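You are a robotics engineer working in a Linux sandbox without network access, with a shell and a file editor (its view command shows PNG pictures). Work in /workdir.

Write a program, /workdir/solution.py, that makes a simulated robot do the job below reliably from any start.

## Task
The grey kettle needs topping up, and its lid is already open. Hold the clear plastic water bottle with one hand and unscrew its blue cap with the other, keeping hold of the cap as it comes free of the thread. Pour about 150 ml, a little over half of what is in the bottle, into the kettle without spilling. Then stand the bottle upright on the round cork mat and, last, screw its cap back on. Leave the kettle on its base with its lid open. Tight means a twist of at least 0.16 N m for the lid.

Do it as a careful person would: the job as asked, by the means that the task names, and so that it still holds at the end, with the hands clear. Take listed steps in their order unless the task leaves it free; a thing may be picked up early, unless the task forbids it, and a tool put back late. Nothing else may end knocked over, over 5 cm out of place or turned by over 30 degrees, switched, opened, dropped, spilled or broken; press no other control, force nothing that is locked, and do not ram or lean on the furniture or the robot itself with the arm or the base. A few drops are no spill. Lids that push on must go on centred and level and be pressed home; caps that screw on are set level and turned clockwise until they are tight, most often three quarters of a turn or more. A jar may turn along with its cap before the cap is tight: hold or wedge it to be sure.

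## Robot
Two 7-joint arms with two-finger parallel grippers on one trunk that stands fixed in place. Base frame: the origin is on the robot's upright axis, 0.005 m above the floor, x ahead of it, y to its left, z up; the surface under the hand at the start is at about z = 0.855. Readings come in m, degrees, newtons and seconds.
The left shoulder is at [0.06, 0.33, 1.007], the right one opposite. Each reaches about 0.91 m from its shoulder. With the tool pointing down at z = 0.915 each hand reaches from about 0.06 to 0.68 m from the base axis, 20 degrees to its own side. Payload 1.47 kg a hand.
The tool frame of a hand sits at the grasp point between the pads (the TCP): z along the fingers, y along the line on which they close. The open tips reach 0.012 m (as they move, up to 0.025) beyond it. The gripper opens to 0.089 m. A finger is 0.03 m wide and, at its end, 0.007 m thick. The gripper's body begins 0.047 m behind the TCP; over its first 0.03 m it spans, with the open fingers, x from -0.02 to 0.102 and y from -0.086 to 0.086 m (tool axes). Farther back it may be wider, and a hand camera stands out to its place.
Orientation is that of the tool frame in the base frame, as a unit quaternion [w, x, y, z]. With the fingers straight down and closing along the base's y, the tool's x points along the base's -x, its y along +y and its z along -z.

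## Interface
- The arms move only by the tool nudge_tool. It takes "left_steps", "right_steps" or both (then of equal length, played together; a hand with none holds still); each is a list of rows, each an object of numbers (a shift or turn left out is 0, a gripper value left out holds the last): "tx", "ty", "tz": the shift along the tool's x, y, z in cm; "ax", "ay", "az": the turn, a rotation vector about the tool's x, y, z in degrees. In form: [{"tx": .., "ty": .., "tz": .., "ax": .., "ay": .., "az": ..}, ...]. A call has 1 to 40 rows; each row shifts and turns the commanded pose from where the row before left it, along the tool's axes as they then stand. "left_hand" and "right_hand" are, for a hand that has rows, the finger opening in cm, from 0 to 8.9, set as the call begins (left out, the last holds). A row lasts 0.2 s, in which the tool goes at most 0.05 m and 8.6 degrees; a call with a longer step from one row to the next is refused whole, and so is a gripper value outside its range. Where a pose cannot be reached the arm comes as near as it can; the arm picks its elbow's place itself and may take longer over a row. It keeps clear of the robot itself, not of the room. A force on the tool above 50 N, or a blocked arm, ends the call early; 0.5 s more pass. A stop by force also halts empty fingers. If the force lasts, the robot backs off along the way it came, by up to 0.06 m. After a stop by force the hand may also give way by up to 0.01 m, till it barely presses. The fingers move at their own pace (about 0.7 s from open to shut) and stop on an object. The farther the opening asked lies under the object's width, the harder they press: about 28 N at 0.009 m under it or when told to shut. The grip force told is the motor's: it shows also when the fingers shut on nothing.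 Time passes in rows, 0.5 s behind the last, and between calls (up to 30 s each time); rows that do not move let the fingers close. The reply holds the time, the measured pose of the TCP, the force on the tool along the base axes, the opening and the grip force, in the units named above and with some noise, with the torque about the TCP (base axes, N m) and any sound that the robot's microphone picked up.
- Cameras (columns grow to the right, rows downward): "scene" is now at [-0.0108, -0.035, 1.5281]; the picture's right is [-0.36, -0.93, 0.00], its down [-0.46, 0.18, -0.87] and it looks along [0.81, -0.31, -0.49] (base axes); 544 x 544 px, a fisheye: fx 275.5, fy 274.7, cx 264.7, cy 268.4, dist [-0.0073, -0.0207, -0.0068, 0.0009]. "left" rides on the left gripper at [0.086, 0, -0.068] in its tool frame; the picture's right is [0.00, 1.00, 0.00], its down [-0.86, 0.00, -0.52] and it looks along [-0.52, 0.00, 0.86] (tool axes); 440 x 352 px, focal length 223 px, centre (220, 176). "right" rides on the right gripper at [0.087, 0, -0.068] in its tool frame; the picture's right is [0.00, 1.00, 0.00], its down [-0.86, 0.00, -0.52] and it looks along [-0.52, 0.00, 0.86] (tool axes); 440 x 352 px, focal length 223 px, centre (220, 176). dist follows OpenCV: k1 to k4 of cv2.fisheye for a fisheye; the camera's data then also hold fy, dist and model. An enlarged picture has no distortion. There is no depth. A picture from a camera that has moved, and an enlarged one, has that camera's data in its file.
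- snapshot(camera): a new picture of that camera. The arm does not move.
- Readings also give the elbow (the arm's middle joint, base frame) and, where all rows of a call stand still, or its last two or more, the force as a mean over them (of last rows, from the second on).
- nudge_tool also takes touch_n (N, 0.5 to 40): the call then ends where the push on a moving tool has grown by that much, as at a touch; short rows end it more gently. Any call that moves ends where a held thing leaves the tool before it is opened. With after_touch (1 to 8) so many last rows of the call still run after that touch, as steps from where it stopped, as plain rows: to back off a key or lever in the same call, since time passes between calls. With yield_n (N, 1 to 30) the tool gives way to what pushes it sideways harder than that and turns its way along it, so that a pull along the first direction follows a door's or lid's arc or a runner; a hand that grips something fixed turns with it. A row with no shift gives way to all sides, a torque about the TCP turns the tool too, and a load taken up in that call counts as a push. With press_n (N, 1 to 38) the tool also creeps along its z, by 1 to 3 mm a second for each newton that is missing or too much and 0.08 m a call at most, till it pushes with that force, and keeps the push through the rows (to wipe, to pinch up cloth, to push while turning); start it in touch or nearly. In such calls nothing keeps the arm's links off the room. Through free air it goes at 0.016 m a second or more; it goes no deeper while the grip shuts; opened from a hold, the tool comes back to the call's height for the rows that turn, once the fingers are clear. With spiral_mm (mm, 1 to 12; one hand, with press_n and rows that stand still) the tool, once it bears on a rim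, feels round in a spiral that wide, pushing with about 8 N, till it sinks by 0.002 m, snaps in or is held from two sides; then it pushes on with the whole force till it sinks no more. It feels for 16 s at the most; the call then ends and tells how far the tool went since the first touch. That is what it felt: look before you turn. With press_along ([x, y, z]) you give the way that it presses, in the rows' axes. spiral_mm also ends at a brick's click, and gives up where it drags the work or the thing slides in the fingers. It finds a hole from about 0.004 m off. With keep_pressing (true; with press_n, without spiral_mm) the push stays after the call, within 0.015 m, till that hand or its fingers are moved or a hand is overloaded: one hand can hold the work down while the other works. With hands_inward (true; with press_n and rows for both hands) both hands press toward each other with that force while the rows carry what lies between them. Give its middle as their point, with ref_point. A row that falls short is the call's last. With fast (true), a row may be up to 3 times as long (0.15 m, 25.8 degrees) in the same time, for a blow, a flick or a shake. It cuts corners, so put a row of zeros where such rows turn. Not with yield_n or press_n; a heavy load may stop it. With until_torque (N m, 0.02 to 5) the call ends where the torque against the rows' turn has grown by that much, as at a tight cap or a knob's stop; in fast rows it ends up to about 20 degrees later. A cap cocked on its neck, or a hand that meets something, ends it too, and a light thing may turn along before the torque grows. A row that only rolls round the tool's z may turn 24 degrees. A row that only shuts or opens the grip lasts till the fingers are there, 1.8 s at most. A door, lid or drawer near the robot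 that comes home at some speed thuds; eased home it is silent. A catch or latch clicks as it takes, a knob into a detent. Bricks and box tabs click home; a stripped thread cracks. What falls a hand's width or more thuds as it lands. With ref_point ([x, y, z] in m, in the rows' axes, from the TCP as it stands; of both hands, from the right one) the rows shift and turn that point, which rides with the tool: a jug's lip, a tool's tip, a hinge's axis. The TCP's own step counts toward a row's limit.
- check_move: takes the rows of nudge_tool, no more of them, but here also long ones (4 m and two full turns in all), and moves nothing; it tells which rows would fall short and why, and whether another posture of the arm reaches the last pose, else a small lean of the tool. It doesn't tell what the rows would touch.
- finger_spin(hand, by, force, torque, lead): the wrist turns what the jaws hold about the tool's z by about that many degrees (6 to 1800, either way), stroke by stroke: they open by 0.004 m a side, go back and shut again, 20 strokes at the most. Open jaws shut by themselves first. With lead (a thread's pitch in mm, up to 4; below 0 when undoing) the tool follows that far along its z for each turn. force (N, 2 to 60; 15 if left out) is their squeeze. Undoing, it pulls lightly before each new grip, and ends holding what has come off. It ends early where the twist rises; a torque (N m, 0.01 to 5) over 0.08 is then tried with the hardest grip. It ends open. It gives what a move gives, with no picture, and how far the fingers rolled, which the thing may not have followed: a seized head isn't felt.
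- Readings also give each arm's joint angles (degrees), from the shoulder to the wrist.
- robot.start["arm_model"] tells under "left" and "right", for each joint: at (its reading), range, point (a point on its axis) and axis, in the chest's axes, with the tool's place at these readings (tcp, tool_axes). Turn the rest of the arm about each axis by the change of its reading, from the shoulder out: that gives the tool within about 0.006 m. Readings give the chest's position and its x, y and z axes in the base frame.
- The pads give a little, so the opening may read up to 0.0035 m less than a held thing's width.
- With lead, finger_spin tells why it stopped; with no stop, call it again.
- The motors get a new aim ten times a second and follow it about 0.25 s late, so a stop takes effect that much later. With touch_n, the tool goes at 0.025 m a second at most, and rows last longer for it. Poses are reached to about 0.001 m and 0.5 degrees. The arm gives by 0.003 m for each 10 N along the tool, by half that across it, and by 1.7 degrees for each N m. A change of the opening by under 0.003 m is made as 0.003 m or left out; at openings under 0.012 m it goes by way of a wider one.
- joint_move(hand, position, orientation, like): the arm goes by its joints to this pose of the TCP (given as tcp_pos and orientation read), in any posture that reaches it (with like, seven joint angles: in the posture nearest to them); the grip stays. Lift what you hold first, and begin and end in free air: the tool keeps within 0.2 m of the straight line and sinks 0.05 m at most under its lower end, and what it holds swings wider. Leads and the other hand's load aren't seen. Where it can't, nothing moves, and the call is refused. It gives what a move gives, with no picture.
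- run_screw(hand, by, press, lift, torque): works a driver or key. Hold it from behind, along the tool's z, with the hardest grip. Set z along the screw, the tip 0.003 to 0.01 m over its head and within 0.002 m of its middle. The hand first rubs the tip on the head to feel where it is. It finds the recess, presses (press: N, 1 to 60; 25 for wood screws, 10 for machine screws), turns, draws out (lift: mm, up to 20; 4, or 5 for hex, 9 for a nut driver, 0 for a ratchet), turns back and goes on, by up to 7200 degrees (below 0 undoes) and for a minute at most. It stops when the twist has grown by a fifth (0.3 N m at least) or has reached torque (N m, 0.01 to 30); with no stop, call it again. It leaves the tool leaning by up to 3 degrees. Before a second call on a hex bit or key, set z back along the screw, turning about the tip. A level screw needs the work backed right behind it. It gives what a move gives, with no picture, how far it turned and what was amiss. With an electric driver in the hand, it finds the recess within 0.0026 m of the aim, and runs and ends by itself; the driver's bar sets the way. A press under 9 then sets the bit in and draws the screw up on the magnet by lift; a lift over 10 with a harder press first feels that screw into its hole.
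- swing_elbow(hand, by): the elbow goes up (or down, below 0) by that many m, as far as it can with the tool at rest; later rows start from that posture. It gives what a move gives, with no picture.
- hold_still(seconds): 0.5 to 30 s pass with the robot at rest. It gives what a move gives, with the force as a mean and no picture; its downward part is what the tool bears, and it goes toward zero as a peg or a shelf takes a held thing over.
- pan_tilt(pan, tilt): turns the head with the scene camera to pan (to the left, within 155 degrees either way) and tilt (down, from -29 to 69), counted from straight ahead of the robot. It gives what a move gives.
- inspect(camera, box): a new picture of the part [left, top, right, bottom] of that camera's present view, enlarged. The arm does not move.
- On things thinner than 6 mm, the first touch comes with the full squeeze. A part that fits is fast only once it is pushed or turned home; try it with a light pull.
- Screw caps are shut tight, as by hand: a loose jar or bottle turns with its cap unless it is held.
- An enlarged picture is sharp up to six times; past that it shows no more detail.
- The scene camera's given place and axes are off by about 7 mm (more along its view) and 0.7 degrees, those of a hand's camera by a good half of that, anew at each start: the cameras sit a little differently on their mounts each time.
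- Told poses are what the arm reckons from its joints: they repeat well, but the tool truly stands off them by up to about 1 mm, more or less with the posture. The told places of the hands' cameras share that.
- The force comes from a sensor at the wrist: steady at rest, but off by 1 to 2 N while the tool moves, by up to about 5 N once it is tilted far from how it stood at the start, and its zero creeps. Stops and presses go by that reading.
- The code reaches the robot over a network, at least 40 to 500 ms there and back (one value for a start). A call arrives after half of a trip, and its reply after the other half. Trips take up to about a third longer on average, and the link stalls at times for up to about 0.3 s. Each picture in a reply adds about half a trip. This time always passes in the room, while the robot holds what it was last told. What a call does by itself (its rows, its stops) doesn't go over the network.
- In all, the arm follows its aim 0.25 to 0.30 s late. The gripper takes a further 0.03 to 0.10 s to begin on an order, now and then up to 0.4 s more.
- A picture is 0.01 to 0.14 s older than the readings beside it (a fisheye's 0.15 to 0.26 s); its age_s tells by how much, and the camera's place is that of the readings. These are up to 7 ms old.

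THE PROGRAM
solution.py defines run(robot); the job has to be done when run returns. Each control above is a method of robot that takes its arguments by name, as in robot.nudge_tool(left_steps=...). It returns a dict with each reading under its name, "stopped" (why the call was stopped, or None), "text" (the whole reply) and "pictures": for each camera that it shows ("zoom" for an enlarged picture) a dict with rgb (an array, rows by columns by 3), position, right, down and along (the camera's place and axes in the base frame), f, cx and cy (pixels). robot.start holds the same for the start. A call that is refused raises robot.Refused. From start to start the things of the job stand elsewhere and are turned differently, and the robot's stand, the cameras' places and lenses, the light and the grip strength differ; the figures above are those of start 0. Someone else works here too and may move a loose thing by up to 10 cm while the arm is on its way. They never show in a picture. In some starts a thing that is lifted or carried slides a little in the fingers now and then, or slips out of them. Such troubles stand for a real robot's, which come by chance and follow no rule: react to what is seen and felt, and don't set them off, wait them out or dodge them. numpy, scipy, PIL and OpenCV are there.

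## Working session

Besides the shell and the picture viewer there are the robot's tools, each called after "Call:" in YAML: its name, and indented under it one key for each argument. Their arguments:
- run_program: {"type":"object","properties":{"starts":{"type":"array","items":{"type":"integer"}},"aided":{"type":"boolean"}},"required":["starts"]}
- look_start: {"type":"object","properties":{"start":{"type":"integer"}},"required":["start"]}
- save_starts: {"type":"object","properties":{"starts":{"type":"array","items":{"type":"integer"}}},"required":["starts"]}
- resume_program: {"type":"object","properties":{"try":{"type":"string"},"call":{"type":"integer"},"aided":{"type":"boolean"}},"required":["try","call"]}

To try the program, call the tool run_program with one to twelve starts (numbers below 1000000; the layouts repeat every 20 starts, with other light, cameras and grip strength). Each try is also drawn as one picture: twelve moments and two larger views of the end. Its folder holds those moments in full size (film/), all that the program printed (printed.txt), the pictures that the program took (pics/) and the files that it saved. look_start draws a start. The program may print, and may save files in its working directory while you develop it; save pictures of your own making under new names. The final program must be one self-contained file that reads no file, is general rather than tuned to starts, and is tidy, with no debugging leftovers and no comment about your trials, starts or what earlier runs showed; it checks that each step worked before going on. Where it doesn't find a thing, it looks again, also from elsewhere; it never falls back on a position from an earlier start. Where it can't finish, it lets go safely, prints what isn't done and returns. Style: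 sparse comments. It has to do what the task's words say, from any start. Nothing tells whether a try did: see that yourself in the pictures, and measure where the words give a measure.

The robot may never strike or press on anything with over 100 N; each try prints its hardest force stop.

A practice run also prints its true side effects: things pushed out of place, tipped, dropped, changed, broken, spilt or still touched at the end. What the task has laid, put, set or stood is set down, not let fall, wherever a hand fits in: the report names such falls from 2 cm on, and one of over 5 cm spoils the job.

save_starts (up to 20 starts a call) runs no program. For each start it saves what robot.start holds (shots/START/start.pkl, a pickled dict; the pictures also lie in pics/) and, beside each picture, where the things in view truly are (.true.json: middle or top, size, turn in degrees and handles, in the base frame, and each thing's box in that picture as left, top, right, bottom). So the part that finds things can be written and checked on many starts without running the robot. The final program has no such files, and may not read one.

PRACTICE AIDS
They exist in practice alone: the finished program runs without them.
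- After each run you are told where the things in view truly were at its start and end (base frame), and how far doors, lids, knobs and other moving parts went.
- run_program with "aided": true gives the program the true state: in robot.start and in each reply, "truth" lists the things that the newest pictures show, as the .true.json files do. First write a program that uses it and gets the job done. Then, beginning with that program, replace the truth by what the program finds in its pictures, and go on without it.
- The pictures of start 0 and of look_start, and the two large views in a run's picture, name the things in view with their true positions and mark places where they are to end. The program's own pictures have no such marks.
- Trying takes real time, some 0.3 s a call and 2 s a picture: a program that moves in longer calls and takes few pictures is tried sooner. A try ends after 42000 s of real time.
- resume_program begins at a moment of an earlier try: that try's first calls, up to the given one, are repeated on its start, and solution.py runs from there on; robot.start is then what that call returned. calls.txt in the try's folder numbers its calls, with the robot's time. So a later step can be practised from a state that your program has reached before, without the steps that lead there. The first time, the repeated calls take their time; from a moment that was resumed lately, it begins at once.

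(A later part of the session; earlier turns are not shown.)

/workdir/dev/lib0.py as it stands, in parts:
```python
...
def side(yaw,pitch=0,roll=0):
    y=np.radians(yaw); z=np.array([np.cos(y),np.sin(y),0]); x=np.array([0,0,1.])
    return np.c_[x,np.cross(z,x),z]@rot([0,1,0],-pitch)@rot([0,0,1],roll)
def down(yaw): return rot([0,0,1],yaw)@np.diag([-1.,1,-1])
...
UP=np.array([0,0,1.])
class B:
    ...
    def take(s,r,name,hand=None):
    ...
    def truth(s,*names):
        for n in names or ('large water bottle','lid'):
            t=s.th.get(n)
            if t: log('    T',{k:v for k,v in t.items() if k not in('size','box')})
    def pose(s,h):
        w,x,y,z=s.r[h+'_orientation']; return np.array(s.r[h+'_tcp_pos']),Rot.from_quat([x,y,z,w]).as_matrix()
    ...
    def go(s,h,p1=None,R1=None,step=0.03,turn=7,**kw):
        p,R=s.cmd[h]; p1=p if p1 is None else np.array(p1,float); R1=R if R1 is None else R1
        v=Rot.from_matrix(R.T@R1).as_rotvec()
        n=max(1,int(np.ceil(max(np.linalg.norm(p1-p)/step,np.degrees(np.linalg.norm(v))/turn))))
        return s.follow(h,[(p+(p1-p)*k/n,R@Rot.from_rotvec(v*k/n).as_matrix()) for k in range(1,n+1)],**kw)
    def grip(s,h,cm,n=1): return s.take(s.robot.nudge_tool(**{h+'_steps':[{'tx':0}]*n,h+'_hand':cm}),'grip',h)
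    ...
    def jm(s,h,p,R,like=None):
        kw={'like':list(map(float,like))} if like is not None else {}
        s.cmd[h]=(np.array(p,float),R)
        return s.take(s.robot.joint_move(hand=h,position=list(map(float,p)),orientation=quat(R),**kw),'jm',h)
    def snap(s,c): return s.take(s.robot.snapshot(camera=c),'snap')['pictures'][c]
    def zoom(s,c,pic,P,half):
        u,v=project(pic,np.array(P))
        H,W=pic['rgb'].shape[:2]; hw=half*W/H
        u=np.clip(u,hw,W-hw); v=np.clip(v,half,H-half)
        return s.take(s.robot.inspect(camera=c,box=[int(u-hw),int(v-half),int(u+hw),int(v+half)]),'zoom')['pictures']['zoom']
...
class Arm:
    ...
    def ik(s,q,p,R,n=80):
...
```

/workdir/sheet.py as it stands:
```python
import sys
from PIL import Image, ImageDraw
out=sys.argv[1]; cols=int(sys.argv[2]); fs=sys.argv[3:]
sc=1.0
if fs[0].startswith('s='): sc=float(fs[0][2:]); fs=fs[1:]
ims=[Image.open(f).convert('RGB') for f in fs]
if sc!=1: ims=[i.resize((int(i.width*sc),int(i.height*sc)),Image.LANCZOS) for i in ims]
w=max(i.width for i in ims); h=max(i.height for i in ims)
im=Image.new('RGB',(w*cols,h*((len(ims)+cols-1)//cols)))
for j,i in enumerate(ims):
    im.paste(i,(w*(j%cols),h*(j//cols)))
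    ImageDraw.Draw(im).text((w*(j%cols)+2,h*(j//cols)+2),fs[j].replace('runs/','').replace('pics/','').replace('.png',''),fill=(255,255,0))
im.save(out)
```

Call:
resume_program:
  try: "runs/007_start4"
  call: 41
  aided: true

```text
start 4: the program ran to its end; ended at 178 s after 94 calls; force stops 0; side effects: big water bottle is still touched; big water bottle/cap is still touched; picture: runs/008_start4/film.png
truly, at the start (base frame, m): large water bottle middle [0.422, -0.032, 0.994], turned -53.0 degrees; kettle middle [0.658, -0.17, 0.983], turned -87.0 degrees; cork trivet middle [0.416, 0.214, 0.875], turned 126.0 degrees; lid middle [0.422, -0.032, 1.116], turned -53.0 degrees; kettle lid middle [0.66, -0.192, 1.141], turned to 82.0 degrees (shut 0.0, open 82.0)
truly, at the end (base frame, m): large water bottle middle [0.536, -0.051, 1.016], turned -69.0 degrees; kettle middle [0.658, -0.17, 0.983], turned -87.0 degrees; cork trivet middle [0.416, 0.214, 0.875], turned 126.0 degrees; lid middle [0.42, 0.25, 1.234], turned -117.0 degrees; kettle base middle [0.657, -0.139, 0.88], turned -87.0 degrees; kettle lid middle [0.66, -0.192, 1.141], turned to 81.9 degrees (shut 0.0, open 82.0); kitchen top drawer middle [0.544, -0.17, 0.728], slid to 0.0 (shut 0.0, open 0.384); kettle base cord middle [0.812, 0.044, 0.875]; cooker gas cock middle [0.949, -0.033, 0.977], turned to 90.0 degrees (shut 0.0, open 90.0); kitchen third drawer middle [0.542, -0.17, 0.568], slid to 0.0 (shut 0.0, open 0.384); kettle base plug middle [0.962, 0.098, 0.939], turned -87.0 degrees
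truly, parts that move: kettle lid turns from 0 (shut) to 82 (open) degrees: 82 at the start, 81.9 to 82 on the way, 81.9 at the end; kettle switch turns from 0 (shut) to 14 (open) degrees: 0 at the start, 0 to 0 on the way, 0 at the end; kitchen top drawer slides from 0 (shut) to 384 (open) mm: 0 at the start, 0 to 0 on the way, 0 at the end; kitchen third drawer slides from 0 (shut) to 384 (open) mm: 0 at the start, 0 to 0 on the way, 0 at the end; cooker gas cock turns from 0 (shut) to 90 (open) degrees: 90 at the start, 90 to 90 on the way, 90 at the end
```

```bash
cd /workdir; d=$(ls -d runs/* | tail -1); grep -v '^--' $d/log.txt | grep -v "'lid'" | sed -e "s/'name': //" -e "s/large water //"; tail -1 $d/calls.txt; python3 sheet.py pics/a.png 4 s=0.8 $(ls runs/007_start4/pics/*zoom.png | tail -n 2) $(ls $d/pics/*zoom.png | tail -n 6)
```

```text
start left t 41.6 [0.4222, -0.0328, 1.1566] F [0.1, -0.1, -0.2] None M [0.02, 0.01, 0.01] o 0.0311 27.6 q [66, 12, -25, 72, 5, 97, 158] 
start right t 41.6 [0.4219, -0.0324, 0.9691] F [0.0, -0.1, 0.5] None M [0.01, 0.04, 0.0] o 0.0672 27.6 q [22, -5, -5, 156, 124, 73, -157] 
     ['6.61 times; it has an f, cx and cy of its own']
move right t 47.0 [0.4219, -0.0318, 0.9894] F [-0.1, 0.1, -3.9] None M [0.0, -0.01, -0.03] o 0.0672 28.1 q [22, -9, -4, 156, 124, 69, -154] 
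    T {'bottle', 'centre': [0.422, -0.031, 1.014], 'yaw': -53.0, 'tilt': 0, 'foot_top_z': [0.889, 1.139]}
move right t 48.9 [0.5363, -0.0508, 0.9911] F [0.1, -0.1, -3.7] None M [-0.01, 0.0, 0.0] o 0.0672 27.8 q [22, 2, -4, 143, 138, 62, -157] 
    T {'bottle', 'centre': [0.537, -0.05, 1.016], 'yaw': -69.0, 'tilt': 0, 'foot_top_z': [0.89, 1.141]}
move right t 52.6 [0.5406, -0.0537, 1.081] F [0.3, 0.2, -3.2] None M [-0.15, -0.02, 0.0] o 0.0672 28.2 q [23, -9, -4, 139, 132, 50, -86] 
    T {'bottle', 'centre': [0.558, -0.066, 1.093], 'yaw': -88.0, 'tilt': 60, 'foot_top_z': [0.989, 1.198]}
62 61.5 -3.6 [-3.76, -3.76, -3.72, -3.7] [-0.08, -0.07, -0.04] 62
65 68.8 -3.8 [-3.77, -3.76, -3.77, -3.77] [-0.07, -0.08, 0.0] 65
68 76.1 -3.5 [-3.58, -3.55, -3.54, -3.54] [-0.11, -0.04, 0.0] 68
71 83.3 -3.7 [-3.74, -3.75, -3.76, -3.75] [-0.07, -0.05, 0.03] 71
74 90.8 -3.8 [-3.84, -3.86, -3.86, -3.86] [-0.04, -0.08, 0.01] 74
77 98.1 -4.2 [-4.06, -4.06, -4.08, -4.09] [-0.02, -0.08, -0.03] 77
80 105.8 -3.9 [-3.88, -3.89, -3.9, -3.89] [-0.03, -0.06, 0.02] 80
82 113.2 -3.9 [-3.91, -3.93, -3.94, -3.96] [-0.03, -0.05, 0.0] 82
84 120.6 -4.0 [-4.08, -4.09, -4.12, -4.13] [-0.01, -0.06, -0.01] 84
86 128.0 -3.9 [-3.9, -3.93, -3.91, -3.91] [-0.01, -0.04, -0.01] 86
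88 135.4 -3.9 [-3.95, -3.92, -3.91, -3.92] [-0.01, -0.03, 0.02] 88
90 142.7 -4.1 [-3.98, -3.9, -3.85, -3.83] [0.02, -0.03, -0.01] 90
92 150.1 -3.6 [-3.49, -3.33, -3.19, -3.12] [-0.01, 0.01, 0.02] 92
94 157.4 -2.8 [-2.82, -2.66, -2.57, -2.52] [0.01, 0.01, -0.02] 94
96 164.7 -2.8 [-2.52, -2.4, -2.32, -2.24] [0.03, 0.0, 0.03] 96
98 172.0 -2.2 [-2.02, -1.94, -1.9, -1.85] [0.0, 0.02, -0.02] 98
move right t 177.5 [0.5361, -0.0512, 0.991] F [0.0, 0.0, -1.6] None M [-0.02, 0.01, 0.01] o 0.0672 28.0 q [19, 2, -2, 143, 138, 62, -157] 
    T {'bottle', 'centre': [0.536, -0.051, 1.016], 'yaw': -69.0, 'tilt': 0, 'foot_top_z': [0.89, 1.141]}
135 177.6 s inspect
```

View /workdir/pics/a.png

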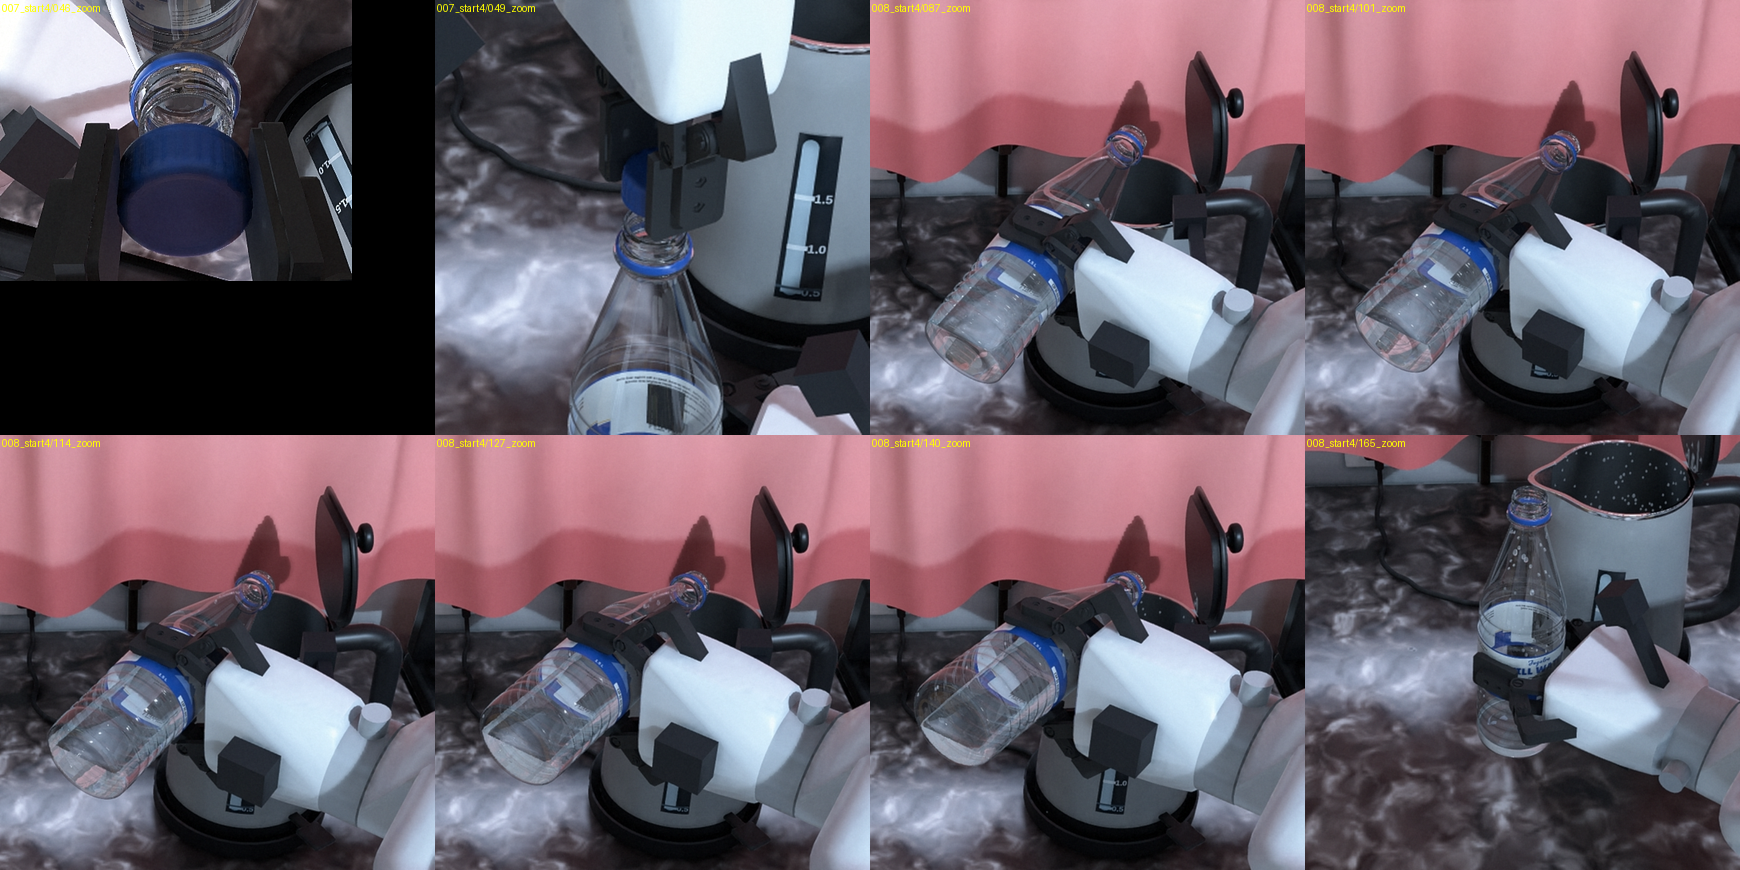

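```bash
cd /workdir; cat > dev/e2.py <<'E'
def run(robot):
    b=B(robot)
    sc=b.snap('scene')
    pl,Rl=b.pose('left')
    b.go('left',[0.40,0.36,1.26],Rl,name='--')
    M=np.array([0.416,0.214,0.881]); R=side(80)
    p,R0=b.pose('right')
    b.go('right',p+0.012*UP,R0,step=0.01)
    b.go('right',M+0.12*UP,R,step=0.02); b.truth('large water bottle')
    b.go('right',M+0.09*UP,R,step=0.002,touch_n=2.0); b.truth('large water bottle')
    b.grip('right',8.5); b.truth('large water bottle')
    b.grip('right',5.6); b.truth('large water bottle')
    bot=np.array(b.th['large water bottle']['centre'])
    seat=np.array([bot[0],bot[1],0.881+1.1328-0.869])
    b.go('left',seat+0.1*UP,Rl,name='--')
    b.go('left',seat+0.025*UP,Rl); b.truth('lid')
    lp=b.snap('left'); b.zoom('left',lp,seat-0.015*UP,60)
    b.go('left',seat-0.002*UP,Rl,step=0.001,touch_n=3); b.truth('lid')
    for i in range(13):
        r=b.take(robot.nudge_tool(left_steps=[{'az':8,'tz':0.0078}]*3,until_torque=0.3),'turn','left'); b.truth('lid')
        if r['stopped']: break
    b.truth('large water bottle')
    b.zoom('left',lp,seat+0.005*UP,60)
E
cat dev/lib0.py dev/e2.py > solution.py
```

```text
(no output)
```

Call:
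resume_program:
  try: "runs/008_start4"
  call: 135
  aided: true

```text
start 4: the program ran to its end; ended at 214 s after 26 calls; force stops 0; side effects: big water bottle is still touched; big water bottle/cap is still touched; picture: runs/009_start4/film.png
truly, at the start (base frame, m): large water bottle middle [0.422, -0.032, 0.994], turned -53.0 degrees; kettle middle [0.658, -0.17, 0.983], turned -87.0 degrees; cork trivet middle [0.416, 0.214, 0.875], turned 126.0 degrees; lid middle [0.422, -0.032, 1.116], turned -53.0 degrees; kettle lid middle [0.66, -0.192, 1.141], turned to 82.0 degrees (shut 0.0, open 82.0)
truly, at the end (base frame, m): large water bottle middle [0.415, 0.215, 1.006], turned -43.0 degrees; kettle middle [0.658, -0.17, 0.983], turned -87.0 degrees; cork trivet middle [0.416, 0.214, 0.875], turned 126.0 degrees; lid middle [0.415, 0.214, 1.133], turned -69.0 degrees; kettle base middle [0.657, -0.139, 0.88], turned -87.0 degrees; kettle base cord middle [0.812, 0.044, 0.875]; kettle switch middle [0.563, -0.199, 0.907], turned to 0.0 degrees (shut 0.0, open 14.0)
truly, parts that move: kettle lid turns from 0 (shut) to 82 (open) degrees: 82 at the start, 81.9 to 82 on the way, 81.9 at the end; kettle switch turns from 0 (shut) to 14 (open) degrees: 0 at the start, 0 to 0 on the way, 0 at the end; kitchen top drawer slides from 0 (shut) to 384 (open) mm: 0 at the start, 0 to 0 on the way, 0 at the end; cooker front left knob turns from 0 (shut) to 160 (open) degrees: 0 at the start, 0 to 0 on the way, 0 at the end; kitchen third drawer slides from 0 (shut) to 384 (open) mm: 0 at the start, 0 to 0 on the way, 0 at the end; cooker gas cock turns from 0 (shut) to 90 (open) degrees: 90 at the start, 90 to 90 on the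 way, 90 at the end; water heater igniter button slides from 0 (shut) to 2 (open) mm: -0 at the start, -0 to -0 on the way, -0 at the end
```

```bash
cd /workdir; d=$(ls -d runs/* | tail -1); grep -v '^--' $d/log.txt | sed -e "s/'name': //" -e "s/large water //"; tail -1 $d/calls.txt
```

```text
start left t 177.6 [0.4205, 0.2501, 1.2505] F [0.6, -0.3, 0.2] None M [0.04, 0.09, 0.01] o 0.0311 27.6 q [61, -14, -38, 79, -9, 112, 137] 
start right t 177.6 [0.5359, -0.0514, 0.991] F [-0.1, 0.2, -1.8] None M [0.0, 0.0, -0.03] o 0.0672 27.6 q [19, 2, -2, 143, 138, 62, -157] 
     ['4.16 times; it has an f, cx and cy of its own']
move right t 180.5 [0.5359, -0.0501, 1.003] F [0.1, 0.4, -1.7] None M [-0.01, -0.01, -0.03] o 0.0672 27.9 q [19, 0, -1, 143, 138, 60, -156] 
move right t 184.1 [0.4149, 0.2151, 0.9999] F [-0.1, 0.2, -1.8] None M [-0.01, -0.03, -0.03] o 0.0672 27.9 q [39, 16, 9, 122, 139, 54, -157] 
    T {'bottle', 'centre': [0.415, 0.216, 1.024], 'yaw': -43.0, 'tilt': 0, 'foot_top_z': [0.899, 1.15]}
move right t 187.1 [0.415, 0.2144, 0.9812] F [-0.2, 0.1, -1.4] None M [-0.06, -0.02, -0.04] o 0.0672 28.1 q [39, 18, 9, 122, 140, 56, -158] stopped in row 12 (right hand): the force on the tool changed by as much as was asked; the commanded pose now lies on the row's line, as far along as the tool got
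     ["stopped in row 12 (right hand): the force on the tool changed by as much as was asked; the commanded pose now lies on the row's line, as far along as the tool got"]
    T {'bottle', 'centre': [0.415, 0.215, 1.006], 'yaw': -43.0, 'tilt': 0, 'foot_top_z': [0.881, 1.131]}
grip right t 188.1 [0.415, 0.2144, 0.9814] F [-0.4, 0.2, 0.2] [-0.25, 0.16, -0.02] M [-0.01, -0.03, -0.07] o 0.0847 0.1 q [39, 18, 9, 122, 140, 56, -158] 
    T {'bottle', 'centre': [0.415, 0.215, 1.006], 'yaw': -43.0, 'tilt': 0, 'foot_top_z': [0.881, 1.131]}
grip right t 189.1 [0.4151, 0.2141, 0.9813] F [-0.2, -0.4, 0.4] [-0.24, -0.15, 0.35] M [-0.05, -0.02, -0.05] o 0.0672 27.8 q [39, 18, 9, 122, 140, 56, -158] 
    T {'bottle', 'centre': [0.415, 0.215, 1.006], 'yaw': -43.0, 'tilt': 0, 'foot_top_z': [0.881, 1.131]}
move left t 192.0 [0.4141, 0.2145, 1.1692] F [0.6, -0.2, 0.5] None M [0.03, 0.09, 0.0] o 0.0311 28.1 q [61, -21, -32, 100, -11, 98, 145] 
    T {'lid', 'centre': [0.414, 0.214, 1.152], 'yaw': -117.0, 'tilt': 0, 'foot_top_z': [1.146, 1.159]}
move left t 196.8 [0.4153, 0.2144, 1.1542] F [0.5, 0.0, 1.2] None M [-0.01, 0.09, 0.01] o 0.0311 27.5 q [60, -22, -32, 104, -11, 95, 145] stopped in row 19 (left hand): the force on the tool changed by as much as was asked; the commanded pose now lies on the row's line, as far along as the tool got
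     ["stopped in row 19 (left hand): the force on the tool changed by as much as was asked; the commanded pose now lies on the row's line, as far along as the tool got"]
    T {'lid', 'centre': [0.415, 0.214, 1.137], 'yaw': -117.0, 'tilt': 0, 'foot_top_z': [1.131, 1.144]}
turn left t 198.1 [0.4149, 0.2139, 1.1544] F [0.5, 0.3, 0.3] None M [-0.05, 0.06, 0.0] o 0.0311 27.9 q [63, -22, -34, 104, -12, 96, 122] 
    T {'lid', 'centre': [0.415, 0.214, 1.137], 'yaw': -141.0, 'tilt': 0, 'foot_top_z': [1.131, 1.144]}
turn left t 199.3 [0.4145, 0.2149, 1.1532] F [0.7, 0.4, 0.5] None M [0.04, 0.05, 0.0] o 0.0311 28.3 q [69, -24, -37, 104, -14, 96, 100] 
    T {'lid', 'centre': [0.414, 0.214, 1.136], 'yaw': -165.0, 'tilt': 0, 'foot_top_z': [1.13, 1.143]}
turn left t 200.6 [0.4146, 0.2149, 1.1537] F [0.8, 0.5, 0.8] None M [-0.04, 0.09, 0.0] o 0.0311 27.8 q [75, -26, -41, 104, -17, 97, 79] 
    T {'lid', 'centre': [0.414, 0.215, 1.137], 'yaw': 171.0, 'tilt': 0, 'foot_top_z': [1.13, 1.143]}
turn left t 201.9 [0.4147, 0.2152, 1.1534] F [0.6, 0.6, 0.3] None M [-0.09, 0.07, 0.0] o 0.0311 27.8 q [81, -29, -44, 103, -20, 98, 58] 
    T {'lid', 'centre': [0.414, 0.215, 1.136], 'yaw': 147.0, 'tilt': 0, 'foot_top_z': [1.13, 1.143]}
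turn left t 203.1 [0.4145, 0.2146, 1.1531] F [0.7, 0.2, 0.2] None M [-0.01, 0.08, 0.0] o 0.0311 27.9 q [87, -32, -47, 103, -23, 99, 37] 
    T {'lid', 'centre': [0.414, 0.215, 1.136], 'yaw': 123.0, 'tilt': 0, 'foot_top_z': [1.13, 1.143]}
turn left t 204.4 [0.415, 0.2145, 1.152] F [0.9, -0.2, 0.4] None M [0.03, 0.14, 0.01] o 0.0311 28.5 q [93, -36, -49, 103, -26, 101, 16] 
    T {'lid', 'centre': [0.414, 0.215, 1.135], 'yaw': 99.0, 'tilt': 0, 'foot_top_z': [1.129, 1.142]}
turn left t 205.7 [0.4147, 0.2149, 1.1517] F [0.6, -0.2, 0.5] None M [0.02, 0.09, 0.01] o 0.0311 27.8 q [99, -40, -50, 103, -30, 104, -3] 
    T {'lid', 'centre': [0.414, 0.215, 1.135], 'yaw': 75.0, 'tilt': 0, 'foot_top_z': [1.128, 1.141]}
turn left t 206.9 [0.4145, 0.2149, 1.1513] F [0.7, -0.1, 0.4] None M [0.02, 0.1, 0.01] o 0.0311 28.1 q [105, -44, -51, 102, -34, 106, -24] 
    T {'lid', 'centre': [0.414, 0.215, 1.134], 'yaw': 51.0, 'tilt': 0, 'foot_top_z': [1.128, 1.141]}
turn left t 208.2 [0.4146, 0.215, 1.1516] F [0.7, -0.3, 0.4] None M [0.02, 0.08, 0.01] o 0.0311 28.8 q [110, -49, -50, 101, -38, 110, -44] 
    T {'lid', 'centre': [0.415, 0.215, 1.135], 'yaw': 27.0, 'tilt': 0, 'foot_top_z': [1.128, 1.141]}
turn left t 209.4 [0.4143, 0.2143, 1.1511] F [0.7, 0.0, 0.6] None M [0.0, 0.1, 0.0] o 0.0311 28.1 q [115, -54, -50, 101, -42, 114, -64] 
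    T {'lid', 'centre': [0.414, 0.215, 1.134], 'yaw': 3.0, 'tilt': 0, 'foot_top_z': [1.128, 1.141]}
turn left t 210.7 [0.4144, 0.215, 1.1512] F [0.6, 0.0, 0.5] None M [-0.01, 0.08, 0.0] o 0.0311 27.8 q [120, -58, -48, 100, -46, 118, -84] 
    T {'lid', 'centre': [0.415, 0.215, 1.134], 'yaw': -21.0, 'tilt': 0, 'foot_top_z': [1.128, 1.141]}
turn left t 211.9 [0.4149, 0.2149, 1.1508] F [0.6, 0.2, 0.5] None M [-0.02, 0.08, 0.0] o 0.0311 28.0 q [125, -62, -47, 99, -49, 121, -104] 
    T {'lid', 'centre': [0.415, 0.215, 1.134], 'yaw': -45.0, 'tilt': 0, 'foot_top_z': [1.127, 1.141]}
turn left t 213.3 [0.4149, 0.2147, 1.1501] F [0.7, -0.2, 0.5] None M [0.03, 0.11, 0.01] o 0.0311 27.9 q [129, -66, -45, 99, -52, 126, -126] 
    T {'lid', 'centre': [0.415, 0.214, 1.133], 'yaw': -69.0, 'tilt': 0, 'foot_top_z': [1.127, 1.14]}
    T {'bottle', 'centre': [0.415, 0.215, 1.006], 'yaw': -43.0, 'tilt': 0, 'foot_top_z': [0.881, 1.131]}
161 213.4 s inspect
```

```bash
cd /workdir; cat > dev/e3.py <<'E'
import pickle
def run(robot):
    b=B(robot); AL=Arm(robot.start,'left'); AR=Arm(robot.start,'right')
    p=np.array([0.33,0.42,1.29]); q,e=AL.ik([-20,-20,0,85,0,115,110],p,down(-50)); b.jm('left',p,down(-50),q)
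    p=np.array([0.33,-0.44,1.29]); q,e=AR.ik([-20,-20,0,85,0,115,-140],p,down(-60)); b.jm('right',p,down(-60),q)
    b.take(robot.pan_tilt(pan=0,tilt=45),'--')
    D={}
    sc=D['scene']=b.snap('scene')
    k=b.th['kettle']; a=np.radians(k['yaw']); K=np.array([k['centre'][0]-0.031*np.cos(a),k['centre'][1]-0.031*np.sin(a),k['foot_top_z'][1]])
    bot=np.array(b.th['large water bottle']['centre']); M=np.array(b.th['cork trivet']['centre'])
    D['zcap']=b.zoom('scene',sc,bot+0.12*UP,45)
    D['zkettle']=b.zoom('scene',sc,K-0.03*UP,60)
    D['left']=b.snap('left')
    pickle.dump((D,b.th,K),open('data.pkl','wb'))
E
cat dev/lib0.py dev/e3.py > solution.py
```

```text
(no output)
```

Call:
run_program:
  starts: [20,21,23,25,26,28,32,33,34,36,38,39]
  aided: true

```text
start 20: the program ran to its end; ended at 9 s after 7 calls; force stops 0; side effects: none; picture: runs/010_start20/film.png
truly, at the start (base frame, m): large water bottle middle [0.549, -0.025, 0.994], turned -75.0 degrees; kettle middle [0.565, -0.309, 0.983], turned -93.0 degrees; cork trivet middle [0.407, 0.201, 0.875], turned -28.0 degrees; lid middle [0.549, -0.025, 1.116], turned -75.0 degrees
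truly, at the end (base frame, m): large water bottle middle [0.549, -0.025, 0.994], turned -75.0 degrees; kettle middle [0.565, -0.309, 0.983], turned -93.0 degrees; cork trivet middle [0.407, 0.201, 0.875], turned -28.0 degrees; kettle lid middle [0.565, -0.331, 1.141], turned to 82.0 degrees (shut 0.0, open 82.0); water heater igniter button middle [0.685, 0.531, 1.389], slid to -0.0 (shut 0.0, open 0.002); flower pot middle [0.435, 0.749, 1.035], turned -93.0 degrees; water heater knob middle [0.684, 0.626, 1.389], turned to 0.0 degrees (shut 0.0, open 170.0); kettle switch middle [0.467, -0.327, 0.907], turned to 0.0 degrees (shut 0.0, open 14.0)
truly, parts that move: water heater igniter button slides from 0 (shut) to 2 (open) mm: -0 at the start, -0 to -0 on the way, -0 at the end; water heater knob turns from 0 (shut) to 170 (open) degrees: 0 at the start, 0 to 0 on the way, 0 at the end; kettle switch turns from 0 (shut) to 14 (open) degrees: 0 at the start, 0 to 0 on the way, 0 at the end; kettle lid turns from 0 (shut) to 82 (open) degrees: 82 at the start, 82 to 82 on the way, 82 at the end

start 21: the program ran to its end; ended at 11 s after 7 calls; force stops 0; side effects: none; picture: runs/010_start21/film.png
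truly, at the start (base frame, m): large water bottle middle [0.399, -0.023, 0.989], turned 122.0 degrees; kettle middle [0.647, -0.266, 0.978], turned -89.0 degrees; cork trivet middle [0.666, 0.273, 0.87], turned 9.0 degrees; lid middle [0.399, -0.023, 1.111], turned 122.0 degrees; kettle lid middle [0.648, -0.288, 1.136], turned to 82.0 degrees (shut 0.0, open 82.0)
truly, at the end (base frame, m): large water bottle middle [0.399, -0.023, 0.989], turned 122.0 degrees; kettle middle [0.647, -0.266, 0.978], turned -89.0 degrees; cork trivet middle [0.666, 0.273, 0.87], turned 9.0 degrees; kettle lid middle [0.648, -0.288, 1.136], turned to 82.0 degrees (shut 0.0, open 82.0); water heater igniter button middle [0.708, 0.581, 1.384], slid to -0.0 (shut 0.0, open 0.002); flower pot middle [0.443, 0.78, 1.03], turned -89.0 degrees
truly, parts that move: kettle lid turns from 0 (shut) to 82 (open) degrees: 82 at the start, 82 to 82 on the way, 82 at the end; water heater igniter button slides from 0 (shut) to 2 (open) mm: -0 at the start, -0 to -0 on the way, -0 at the end

start 23: the program ran to its end; ended at 11 s after 7 calls; force stops 0; side effects: none; picture: runs/010_start23/film.png
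truly, at the start (base frame, m): large water bottle middle [0.602, 0.124, 0.985], turned 127.0 degrees; kettle middle [0.56, -0.269, 0.973], turned -96.0 degrees; cork trivet middle [0.541, 0.344, 0.866], turned 161.0 degrees; lid middle [0.602, 0.124, 1.107], turned 127.0 degrees; kettle lid middle [0.559, -0.291, 1.132], turned to 82.0 degrees (shut 0.0, open 82.0)
truly, at the end (base frame, m): large water bottle middle [0.602, 0.124, 0.985], turned 127.0 degrees; kettle middle [0.56, -0.269, 0.973], turned -96.0 degrees; cork trivet middle [0.541, 0.344, 0.866], turned 161.0 degrees; kettle lid middle [0.559, -0.291, 1.132], turned to 82.0 degrees (shut 0.0, open 82.0); water heater igniter button middle [0.72, 0.564, 1.38], slid to -0.0 (shut 0.0, open 0.002); lid middle [0.602, 0.124, 1.107], turned 127.0 degrees; kettle switch middle [0.462, -0.283, 0.898], turned to 0.0 degrees (shut 0.0, open 14.0)
truly, parts that move: kettle lid turns from 0 (shut) to 82 (open) degrees: 82 at the start, 82 to 82 on the way, 82 at the end; water heater igniter button slides from 0 (shut) to 2 (open) mm: -0 at the start, -0 to -0 on the way, -0 at the end; kettle switch turns from 0 (shut) to 14 (open) degrees: 0 at the start, 0 to 0 on the way, 0 at the end

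start 25: the program ran to its end; ended at 10 s after 7 calls; force stops 0; side effects: none; picture: runs/010_start25/film.png
truly, at the start (base frame, m): large water bottle middle [0.504, 0.04, 0.982], turned -34.0 degrees; kettle middle [0.614, -0.165, 0.971], turned -85.0 degrees; cork trivet middle [0.548, 0.232, 0.863], turned 83.0 degrees; lid middle [0.504, 0.04, 1.104], turned -34.0 degrees; kettle lid middle [0.617, -0.187, 1.129], turned to 82.0 degrees (shut 0.0, open 82.0)
truly, at the end (base frame, m): large water bottle middle [0.504, 0.04, 0.982], turned -34.0 degrees; kettle middle [0.614, -0.165, 0.971], turned -85.0 degrees; cork trivet middle [0.548, 0.232, 0.863], turned 83.0 degrees; kettle lid middle [0.617, -0.187, 1.129], turned to 82.0 degrees (shut 0.0, open 82.0)
truly, parts that move: kettle lid turns from 0 (shut) to 82 (open) degrees: 82 at the start, 82 to 82 on the way, 82 at the end

start 26: the program ran to its end; ended at 9 s after 7 calls; force stops 0; side effects: none; picture: runs/010_start26/film.png
truly, at the start (base frame, m): large water bottle middle [0.576, 0.298, 0.981], turned 15.0 degrees; kettle middle [0.659, -0.181, 0.97], turned -90.0 degrees; cork trivet middle [0.395, 0.088, 0.862], turned 30.0 degrees; lid middle [0.576, 0.298, 1.103], turned 15.0 degrees; kettle lid middle [0.659, -0.202, 1.128], turned to 82.0 degrees (shut 0.0, open 82.0)
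truly, at the end (base frame, m): large water bottle middle [0.576, 0.298, 0.981], turned 15.0 degrees; kettle middle [0.659, -0.181, 0.97], turned -90.0 degrees; cork trivet middle [0.395, 0.088, 0.862], turned 30.0 degrees; lid middle [0.576, 0.298, 1.103], turned 15.0 degrees; kettle lid middle [0.659, -0.202, 1.128], turned to 82.0 degrees (shut 0.0, open 82.0)
truly, parts that move: kettle lid turns from 0 (shut) to 82 (open) degrees: 82 at the start, 82 to 82 on the way, 82 at the end

start 28: the program ran to its end; ended at 10 s after 7 calls; force stops 0; side effects: none; picture: runs/010_start28/film.png
truly, at the start (base frame, m): large water bottle middle [0.406, 0.035, 0.981], turned -36.0 degrees; kettle middle [0.679, -0.216, 0.97], turned -88.0 degrees; cork trivet middle [0.525, 0.438, 0.862], turned 106.0 degrees; lid middle [0.406, 0.035, 1.103], turned -36.0 degrees; kettle lid middle [0.681, -0.237, 1.129], turned to 82.0 degrees (shut 0.0, open 82.0)
truly, at the end (base frame, m): large water bottle middle [0.406, 0.035, 0.981], turned -36.0 degrees; kettle middle [0.679, -0.216, 0.97], turned -88.0 degrees; cork trivet middle [0.525, 0.438, 0.862], turned 106.0 degrees; lid middle [0.406, 0.035, 1.103], turned -36.0 degrees; kettle lid middle [0.681, -0.237, 1.129], turned to 82.0 degrees (shut 0.0, open 82.0); water heater igniter button middle [0.715, 0.632, 1.376], slid to -0.0 (shut 0.0, open 0.002)
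truly, parts that move: kettle lid turns from 0 (shut) to 82 (open) degrees: 82 at the start, 82 to 82 on the way, 82 at the end; water heater igniter button slides from 0 (shut) to 2 (open) mm: -0 at the start, -0 to -0 on the way, -0 at the end

start 32: the program ran to its end; ended at 11 s after 7 calls; force stops 0; side effects: none; picture: runs/010_start32/film.png
truly, at the start (base frame, m): large water bottle middle [0.559, 0.086, 0.982], turned 157.0 degrees; kettle middle [0.616, -0.195, 0.971], turned -91.0 degrees; cork trivet middle [0.411, 0.346, 0.863], turned 73.0 degrees; lid middle [0.559, 0.086, 1.104], turned 157.0 degrees; kettle lid middle [0.616, -0.216, 1.13], turned to 82.0 degrees (shut 0.0, open 82.0)
truly, at the end (base frame, m): large water bottle middle [0.559, 0.086, 0.982], turned 157.0 degrees; kettle middle [0.616, -0.195, 0.971], turned -91.0 degrees; cork trivet middle [0.411, 0.346, 0.863], turned 73.0 degrees; kettle lid middle [0.616, -0.216, 1.13], turned to 82.0 degrees (shut 0.0, open 82.0); lid middle [0.559, 0.086, 1.104], turned 157.0 degrees; water heater igniter button middle [0.703, 0.65, 1.378], slid to -0.0 (shut 0.0, open 0.002)
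truly, parts that move: kettle lid turns from 0 (shut) to 82 (open) degrees: 82 at the start, 82 to 82 on the way, 82 at the end; water heater igniter button slides from 0 (shut) to 2 (open) mm: -0 at the start, -0 to -0 on the way, -0 at the end

start 33: the program ran to its end; ended at 10 s after 7 calls; force stops 0; side effects: none; picture: runs/010_start33/film.png
truly, at the start (base frame, m): large water bottle middle [0.319, 0.139, 0.991], turned -131.0 degrees; kettle middle [0.577, -0.272, 0.98], turned -94.0 degrees; cork trivet middle [0.465, 0.181, 0.872], turned 178.0 degrees; lid middle [0.319, 0.139, 1.113], turned -131.0 degrees; kettle lid middle [0.576, -0.294, 1.138], turned to 82.0 degrees (shut 0.0, open 82.0)
truly, at the end (base frame, m): large water bottle middle [0.319, 0.139, 0.991], turned -131.0 degrees; kettle middle [0.577, -0.272, 0.98], turned -94.0 degrees; cork trivet middle [0.465, 0.181, 0.872], turned 178.0 degrees; kettle lid middle [0.576, -0.294, 1.138], turned to 82.0 degrees (shut 0.0, open 82.0); lid middle [0.319, 0.139, 1.113], turned -131.0 degrees; water heater igniter button middle [0.712, 0.565, 1.386], slid to -0.0 (shut 0.0, open 0.002); kettle switch middle [0.479, -0.289, 0.904], turned to 0.0 degrees (shut 0.0, open 14.0)
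truly, parts that move: kettle lid turns from 0 (shut) to 82 (open) degrees: 82 at the start, 82 to 82 on the way, 82 at the end; kettle switch turns from 0 (shut) to 14 (open) degrees: 0 at the start, 0 to 0 on the way, 0 at the end; water heater igniter button slides from 0 (shut) to 2 (open) mm: -0 at the start, -0 to -0 on the way, -0 at the end

start 34: the program ran to its end; ended at 9 s after 7 calls; force stops 0; side effects: none; picture: runs/010_start34/film.png
truly, at the start (base frame, m): large water bottle middle [0.437, -0.111, 0.976], turned 139.0 degrees; kettle middle [0.587, -0.254, 0.965], turned -96.0 degrees; cork trivet middle [0.604, 0.197, 0.857], turned 15.0 degrees; lid middle [0.437, -0.111, 1.098], turned 139.0 degrees; kettle lid middle [0.586, -0.275, 1.123], turned to 82.0 degrees (shut 0.0, open 82.0)
truly, at the end (base frame, m): large water bottle middle [0.437, -0.111, 0.976], turned 139.0 degrees; kettle middle [0.587, -0.254, 0.965], turned -96.0 degrees; cork trivet middle [0.604, 0.197, 0.857], turned 15.0 degrees; kettle lid middle [0.586, -0.275, 1.123], turned to 82.0 degrees (shut 0.0, open 82.0); lid middle [0.437, -0.111, 1.098], turned 139.0 degrees
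truly, parts that move: kettle lid turns from 0 (shut) to 82 (open) degrees: 82 at the start, 82 to 82 on the way, 82 at the end

start 36: the program ran to its end; ended at 11 s after 7 calls; force stops 0; side effects: none; picture: runs/010_start36/film.png
truly, at the start (base frame, m): large water bottle middle [0.292, 0.071, 0.979], turned 109.0 degrees; kettle middle [0.597, -0.206, 0.968], turned -87.0 degrees; cork trivet middle [0.473, 0.243, 0.86], turned 161.0 degrees; lid middle [0.292, 0.071, 1.101], turned 109.0 degrees; kettle lid middle [0.598, -0.228, 1.127], turned to 82.0 degrees (shut 0.0, open 82.0)
truly, at the end (base frame, m): large water bottle middle [0.292, 0.071, 0.979], turned 109.0 degrees; kettle middle [0.597, -0.206, 0.968], turned -87.0 degrees; cork trivet middle [0.473, 0.243, 0.86], turned 161.0 degrees; water heater igniter button middle [0.618, 0.642, 1.374], slid to -0.0 (shut 0.0, open 0.002); kettle lid middle [0.598, -0.228, 1.127], turned to 82.0 degrees (shut 0.0, open 82.0); lid middle [0.292, 0.071, 1.101], turned 109.0 degrees
truly, parts that move: kettle lid turns from 0 (shut) to 82 (open) degrees: 82 at the start, 82 to 82 on the way, 82 at the end; water heater igniter button slides from 0 (shut) to 2 (open) mm: -0 at the start, -0 to -0 on the way, -0 at the end; water heater knob turns from 0 (shut) to 170 (open) degrees: 0 at the start, 0 to 0 on the way, 0 at the end

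start 38: the program ran to its end; ended at 10 s after 7 calls; force stops 0; side effects: none; picture: runs/010_start38/film.png
truly, at the start (base frame, m): large water bottle middle [0.34, -0.112, 0.991], turned -145.0 degrees; kettle middle [0.544, -0.306, 0.98], turned -96.0 degrees; cork trivet middle [0.545, 0.145, 0.872], turned 105.0 degrees; lid middle [0.34, -0.112, 1.113], turned -145.0 degrees; kettle lid middle [0.542, -0.328, 1.138], turned to 82.0 degrees (shut 0.0, open 82.0); kettle switch middle [0.445, -0.32, 0.904], turned to 0.0 degrees (shut 0.0, open 14.0)
truly, at the end (base frame, m): large water bottle middle [0.34, -0.112, 0.991], turned -145.0 degrees; kettle middle [0.544, -0.306, 0.98], turned -96.0 degrees; cork trivet middle [0.545, 0.145, 0.872], turned 105.0 degrees; kettle lid middle [0.542, -0.328, 1.138], turned to 82.0 degrees (shut 0.0, open 82.0); lid middle [0.34, -0.112, 1.113], turned -145.0 degrees; water heater igniter button middle [0.7, 0.528, 1.386], slid to -0.0 (shut 0.0, open 0.002); kettle switch middle [0.445, -0.32, 0.904], turned to 0.0 degrees (shut 0.0, open 14.0); flower pot middle [0.46, 0.756, 1.032], turned -96.0 degrees; water heater knob middle [0.703, 0.623, 1.386], turned to 0.0 degrees (shut 0.0, open 170.0); left curtain middle [0.683, -0.252, 1.485], its own corners [[0.709, 0.182, 1.039], [0.626, -0.686, 1.034], [0.644, -0.691, 1.937], [0.725, 0.169, 1.937]], 5% lying open
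truly, parts that move: kettle lid turns from 0 (shut) to 82 (open) degrees: 82 at the start, 82 to 82 on the way, 82 at the end; kettle switch turns from 0 (shut) to 14 (open) degrees: 0 at the start, 0 to 0 on the way, 0 at the end; water heater igniter button slides from 0 (shut) to 2 (open) mm: -0 at the start, -0 to -0 on the way, -0 at the end; water heater knob turns from 0 (shut) to 170 (open) degrees: 0 at the start, 0 to 0 on the way, 0 at the end

start 39: the program ran to its end; ended at 10 s after 7 calls; force stops 0; side effects: none; picture: runs/010_start39/film.png
truly, at the start (base frame, m): large water bottle middle [0.34, -0.1, 0.975], turned 70.0 degrees; kettle middle [0.617, -0.216, 0.964], turned -91.0 degrees; cork trivet middle [0.49, 0.174, 0.856], turned -63.0 degrees; lid middle [0.34, -0.1, 1.097], turned 70.0 degrees; kettle lid middle [0.617, -0.238, 1.123], turned to 82.0 degrees (shut 0.0, open 82.0); kettle switch middle [0.52, -0.237, 0.888], turned to 0.0 degrees (shut 0.0, open 14.0); left curtain middle [0.751, -0.151, 1.469], its own corners [[0.744, 0.284, 1.024], [0.729, -0.589, 1.018], [0.747, -0.592, 1.921], [0.761, 0.272, 1.921]], 5% lying open
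truly, at the end (base frame, m): large water bottle middle [0.34, -0.1, 0.975], turned 70.0 degrees; kettle middle [0.617, -0.216, 0.964], turned -91.0 degrees; cork trivet middle [0.49, 0.174, 0.856], turned -63.0 degrees; kettle lid middle [0.617, -0.238, 1.123], turned to 82.0 degrees (shut 0.0, open 82.0); lid middle [0.34, -0.1, 1.097], turned 70.0 degrees; water heater igniter button middle [0.709, 0.628, 1.37], slid to -0.0 (shut 0.0, open 0.002)
truly, parts that move: kettle lid turns from 0 (shut) to 82 (open) degrees: 82 at the start, 82 to 82 on the way, 82 at the end; kettle switch turns from 0 (shut) to 14 (open) degrees: 0 at the start, 0 to 0 on the way, 0 at the end; water heater igniter button slides from 0 (shut) to 2 (open) mm: -0 at the start, -0 to -0 on the way, -0 at the end
```

```bash
cd /workdir; grep -h '^jm' runs/010_start2[06]/log.txt; python3 - <<'E'
import pickle,glob
D,th,K=pickle.load(open('runs/010_start21/data.pkl','rb'))
seen=set()
for f in ['runs/010_start21/data.pkl']+sorted(glob.glob('runs/010*/data.pkl')):
    D,th,K=pickle.load(open(f,'rb'))
    for n,t in th.items():
        if n not in seen and 'size' in t: print(f[9:17],n,t['centre'],t['size'],t['yaw']); seen.add(n)
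from PIL import Image
im=Image.new('RGB',(544*3,260*4))
for j,f in enumerate(sorted(glob.glob('runs/010*/data.pkl'))):
    D,th,K=pickle.load(open(f,'rb')); im.paste(Image.fromarray(D['scene']['rgb'][140:400]),(544*(j%3),260*(j//3)))
im.save('pics/a.png')
E
```

```text
jm left t 5.6 [0.3297, 0.4203, 1.2896] F [-0.1, 0.1, -0.1] None M [-0.01, -0.01, 0.0] o 0.0888 0.1 q [-21, -20, 2, 81, 1, 120, 111] 
jm right t 7.7 [0.3296, -0.44, 1.2905] F [-0.3, 0.1, 0.4] None M [-0.03, -0.03, 0.01] o 0.0888 0.1 q [-20, -19, -2, 79, 0, 119, -141] 
jm left t 5.6 [0.3303, 0.4204, 1.2903] F [0.1, -0.2, 0.2] None M [0.04, 0.01, 0.0] o 0.0888 0.1 q [-21, -20, 1, 80, 1, 120, 111] 
jm right t 7.7 [0.3296, -0.4402, 1.2899] F [0.3, -0.4, 0.0] None M [0.06, 0.04, 0.0] o 0.0888 0.1 q [-20, -19, -2, 80, 0, 119, -142] 
start21/ large water bottle [0.399, -0.023, 0.989] [0.07, 0.07, 0.25] 122.0
start21/ kettle [0.647, -0.266, 0.978] [0.219, 0.156, 0.196] -89.0
start21/ cork trivet [0.666, 0.273, 0.87] [0.136, 0.136, 0.012] 9.0
start21/ lid [0.399, -0.023, 1.111] [0.032, 0.032, 0.013] 122.0
start21/ flower pot [0.443, 0.78, 1.03] [0.248, 0.248, 0.322] -89.0
```

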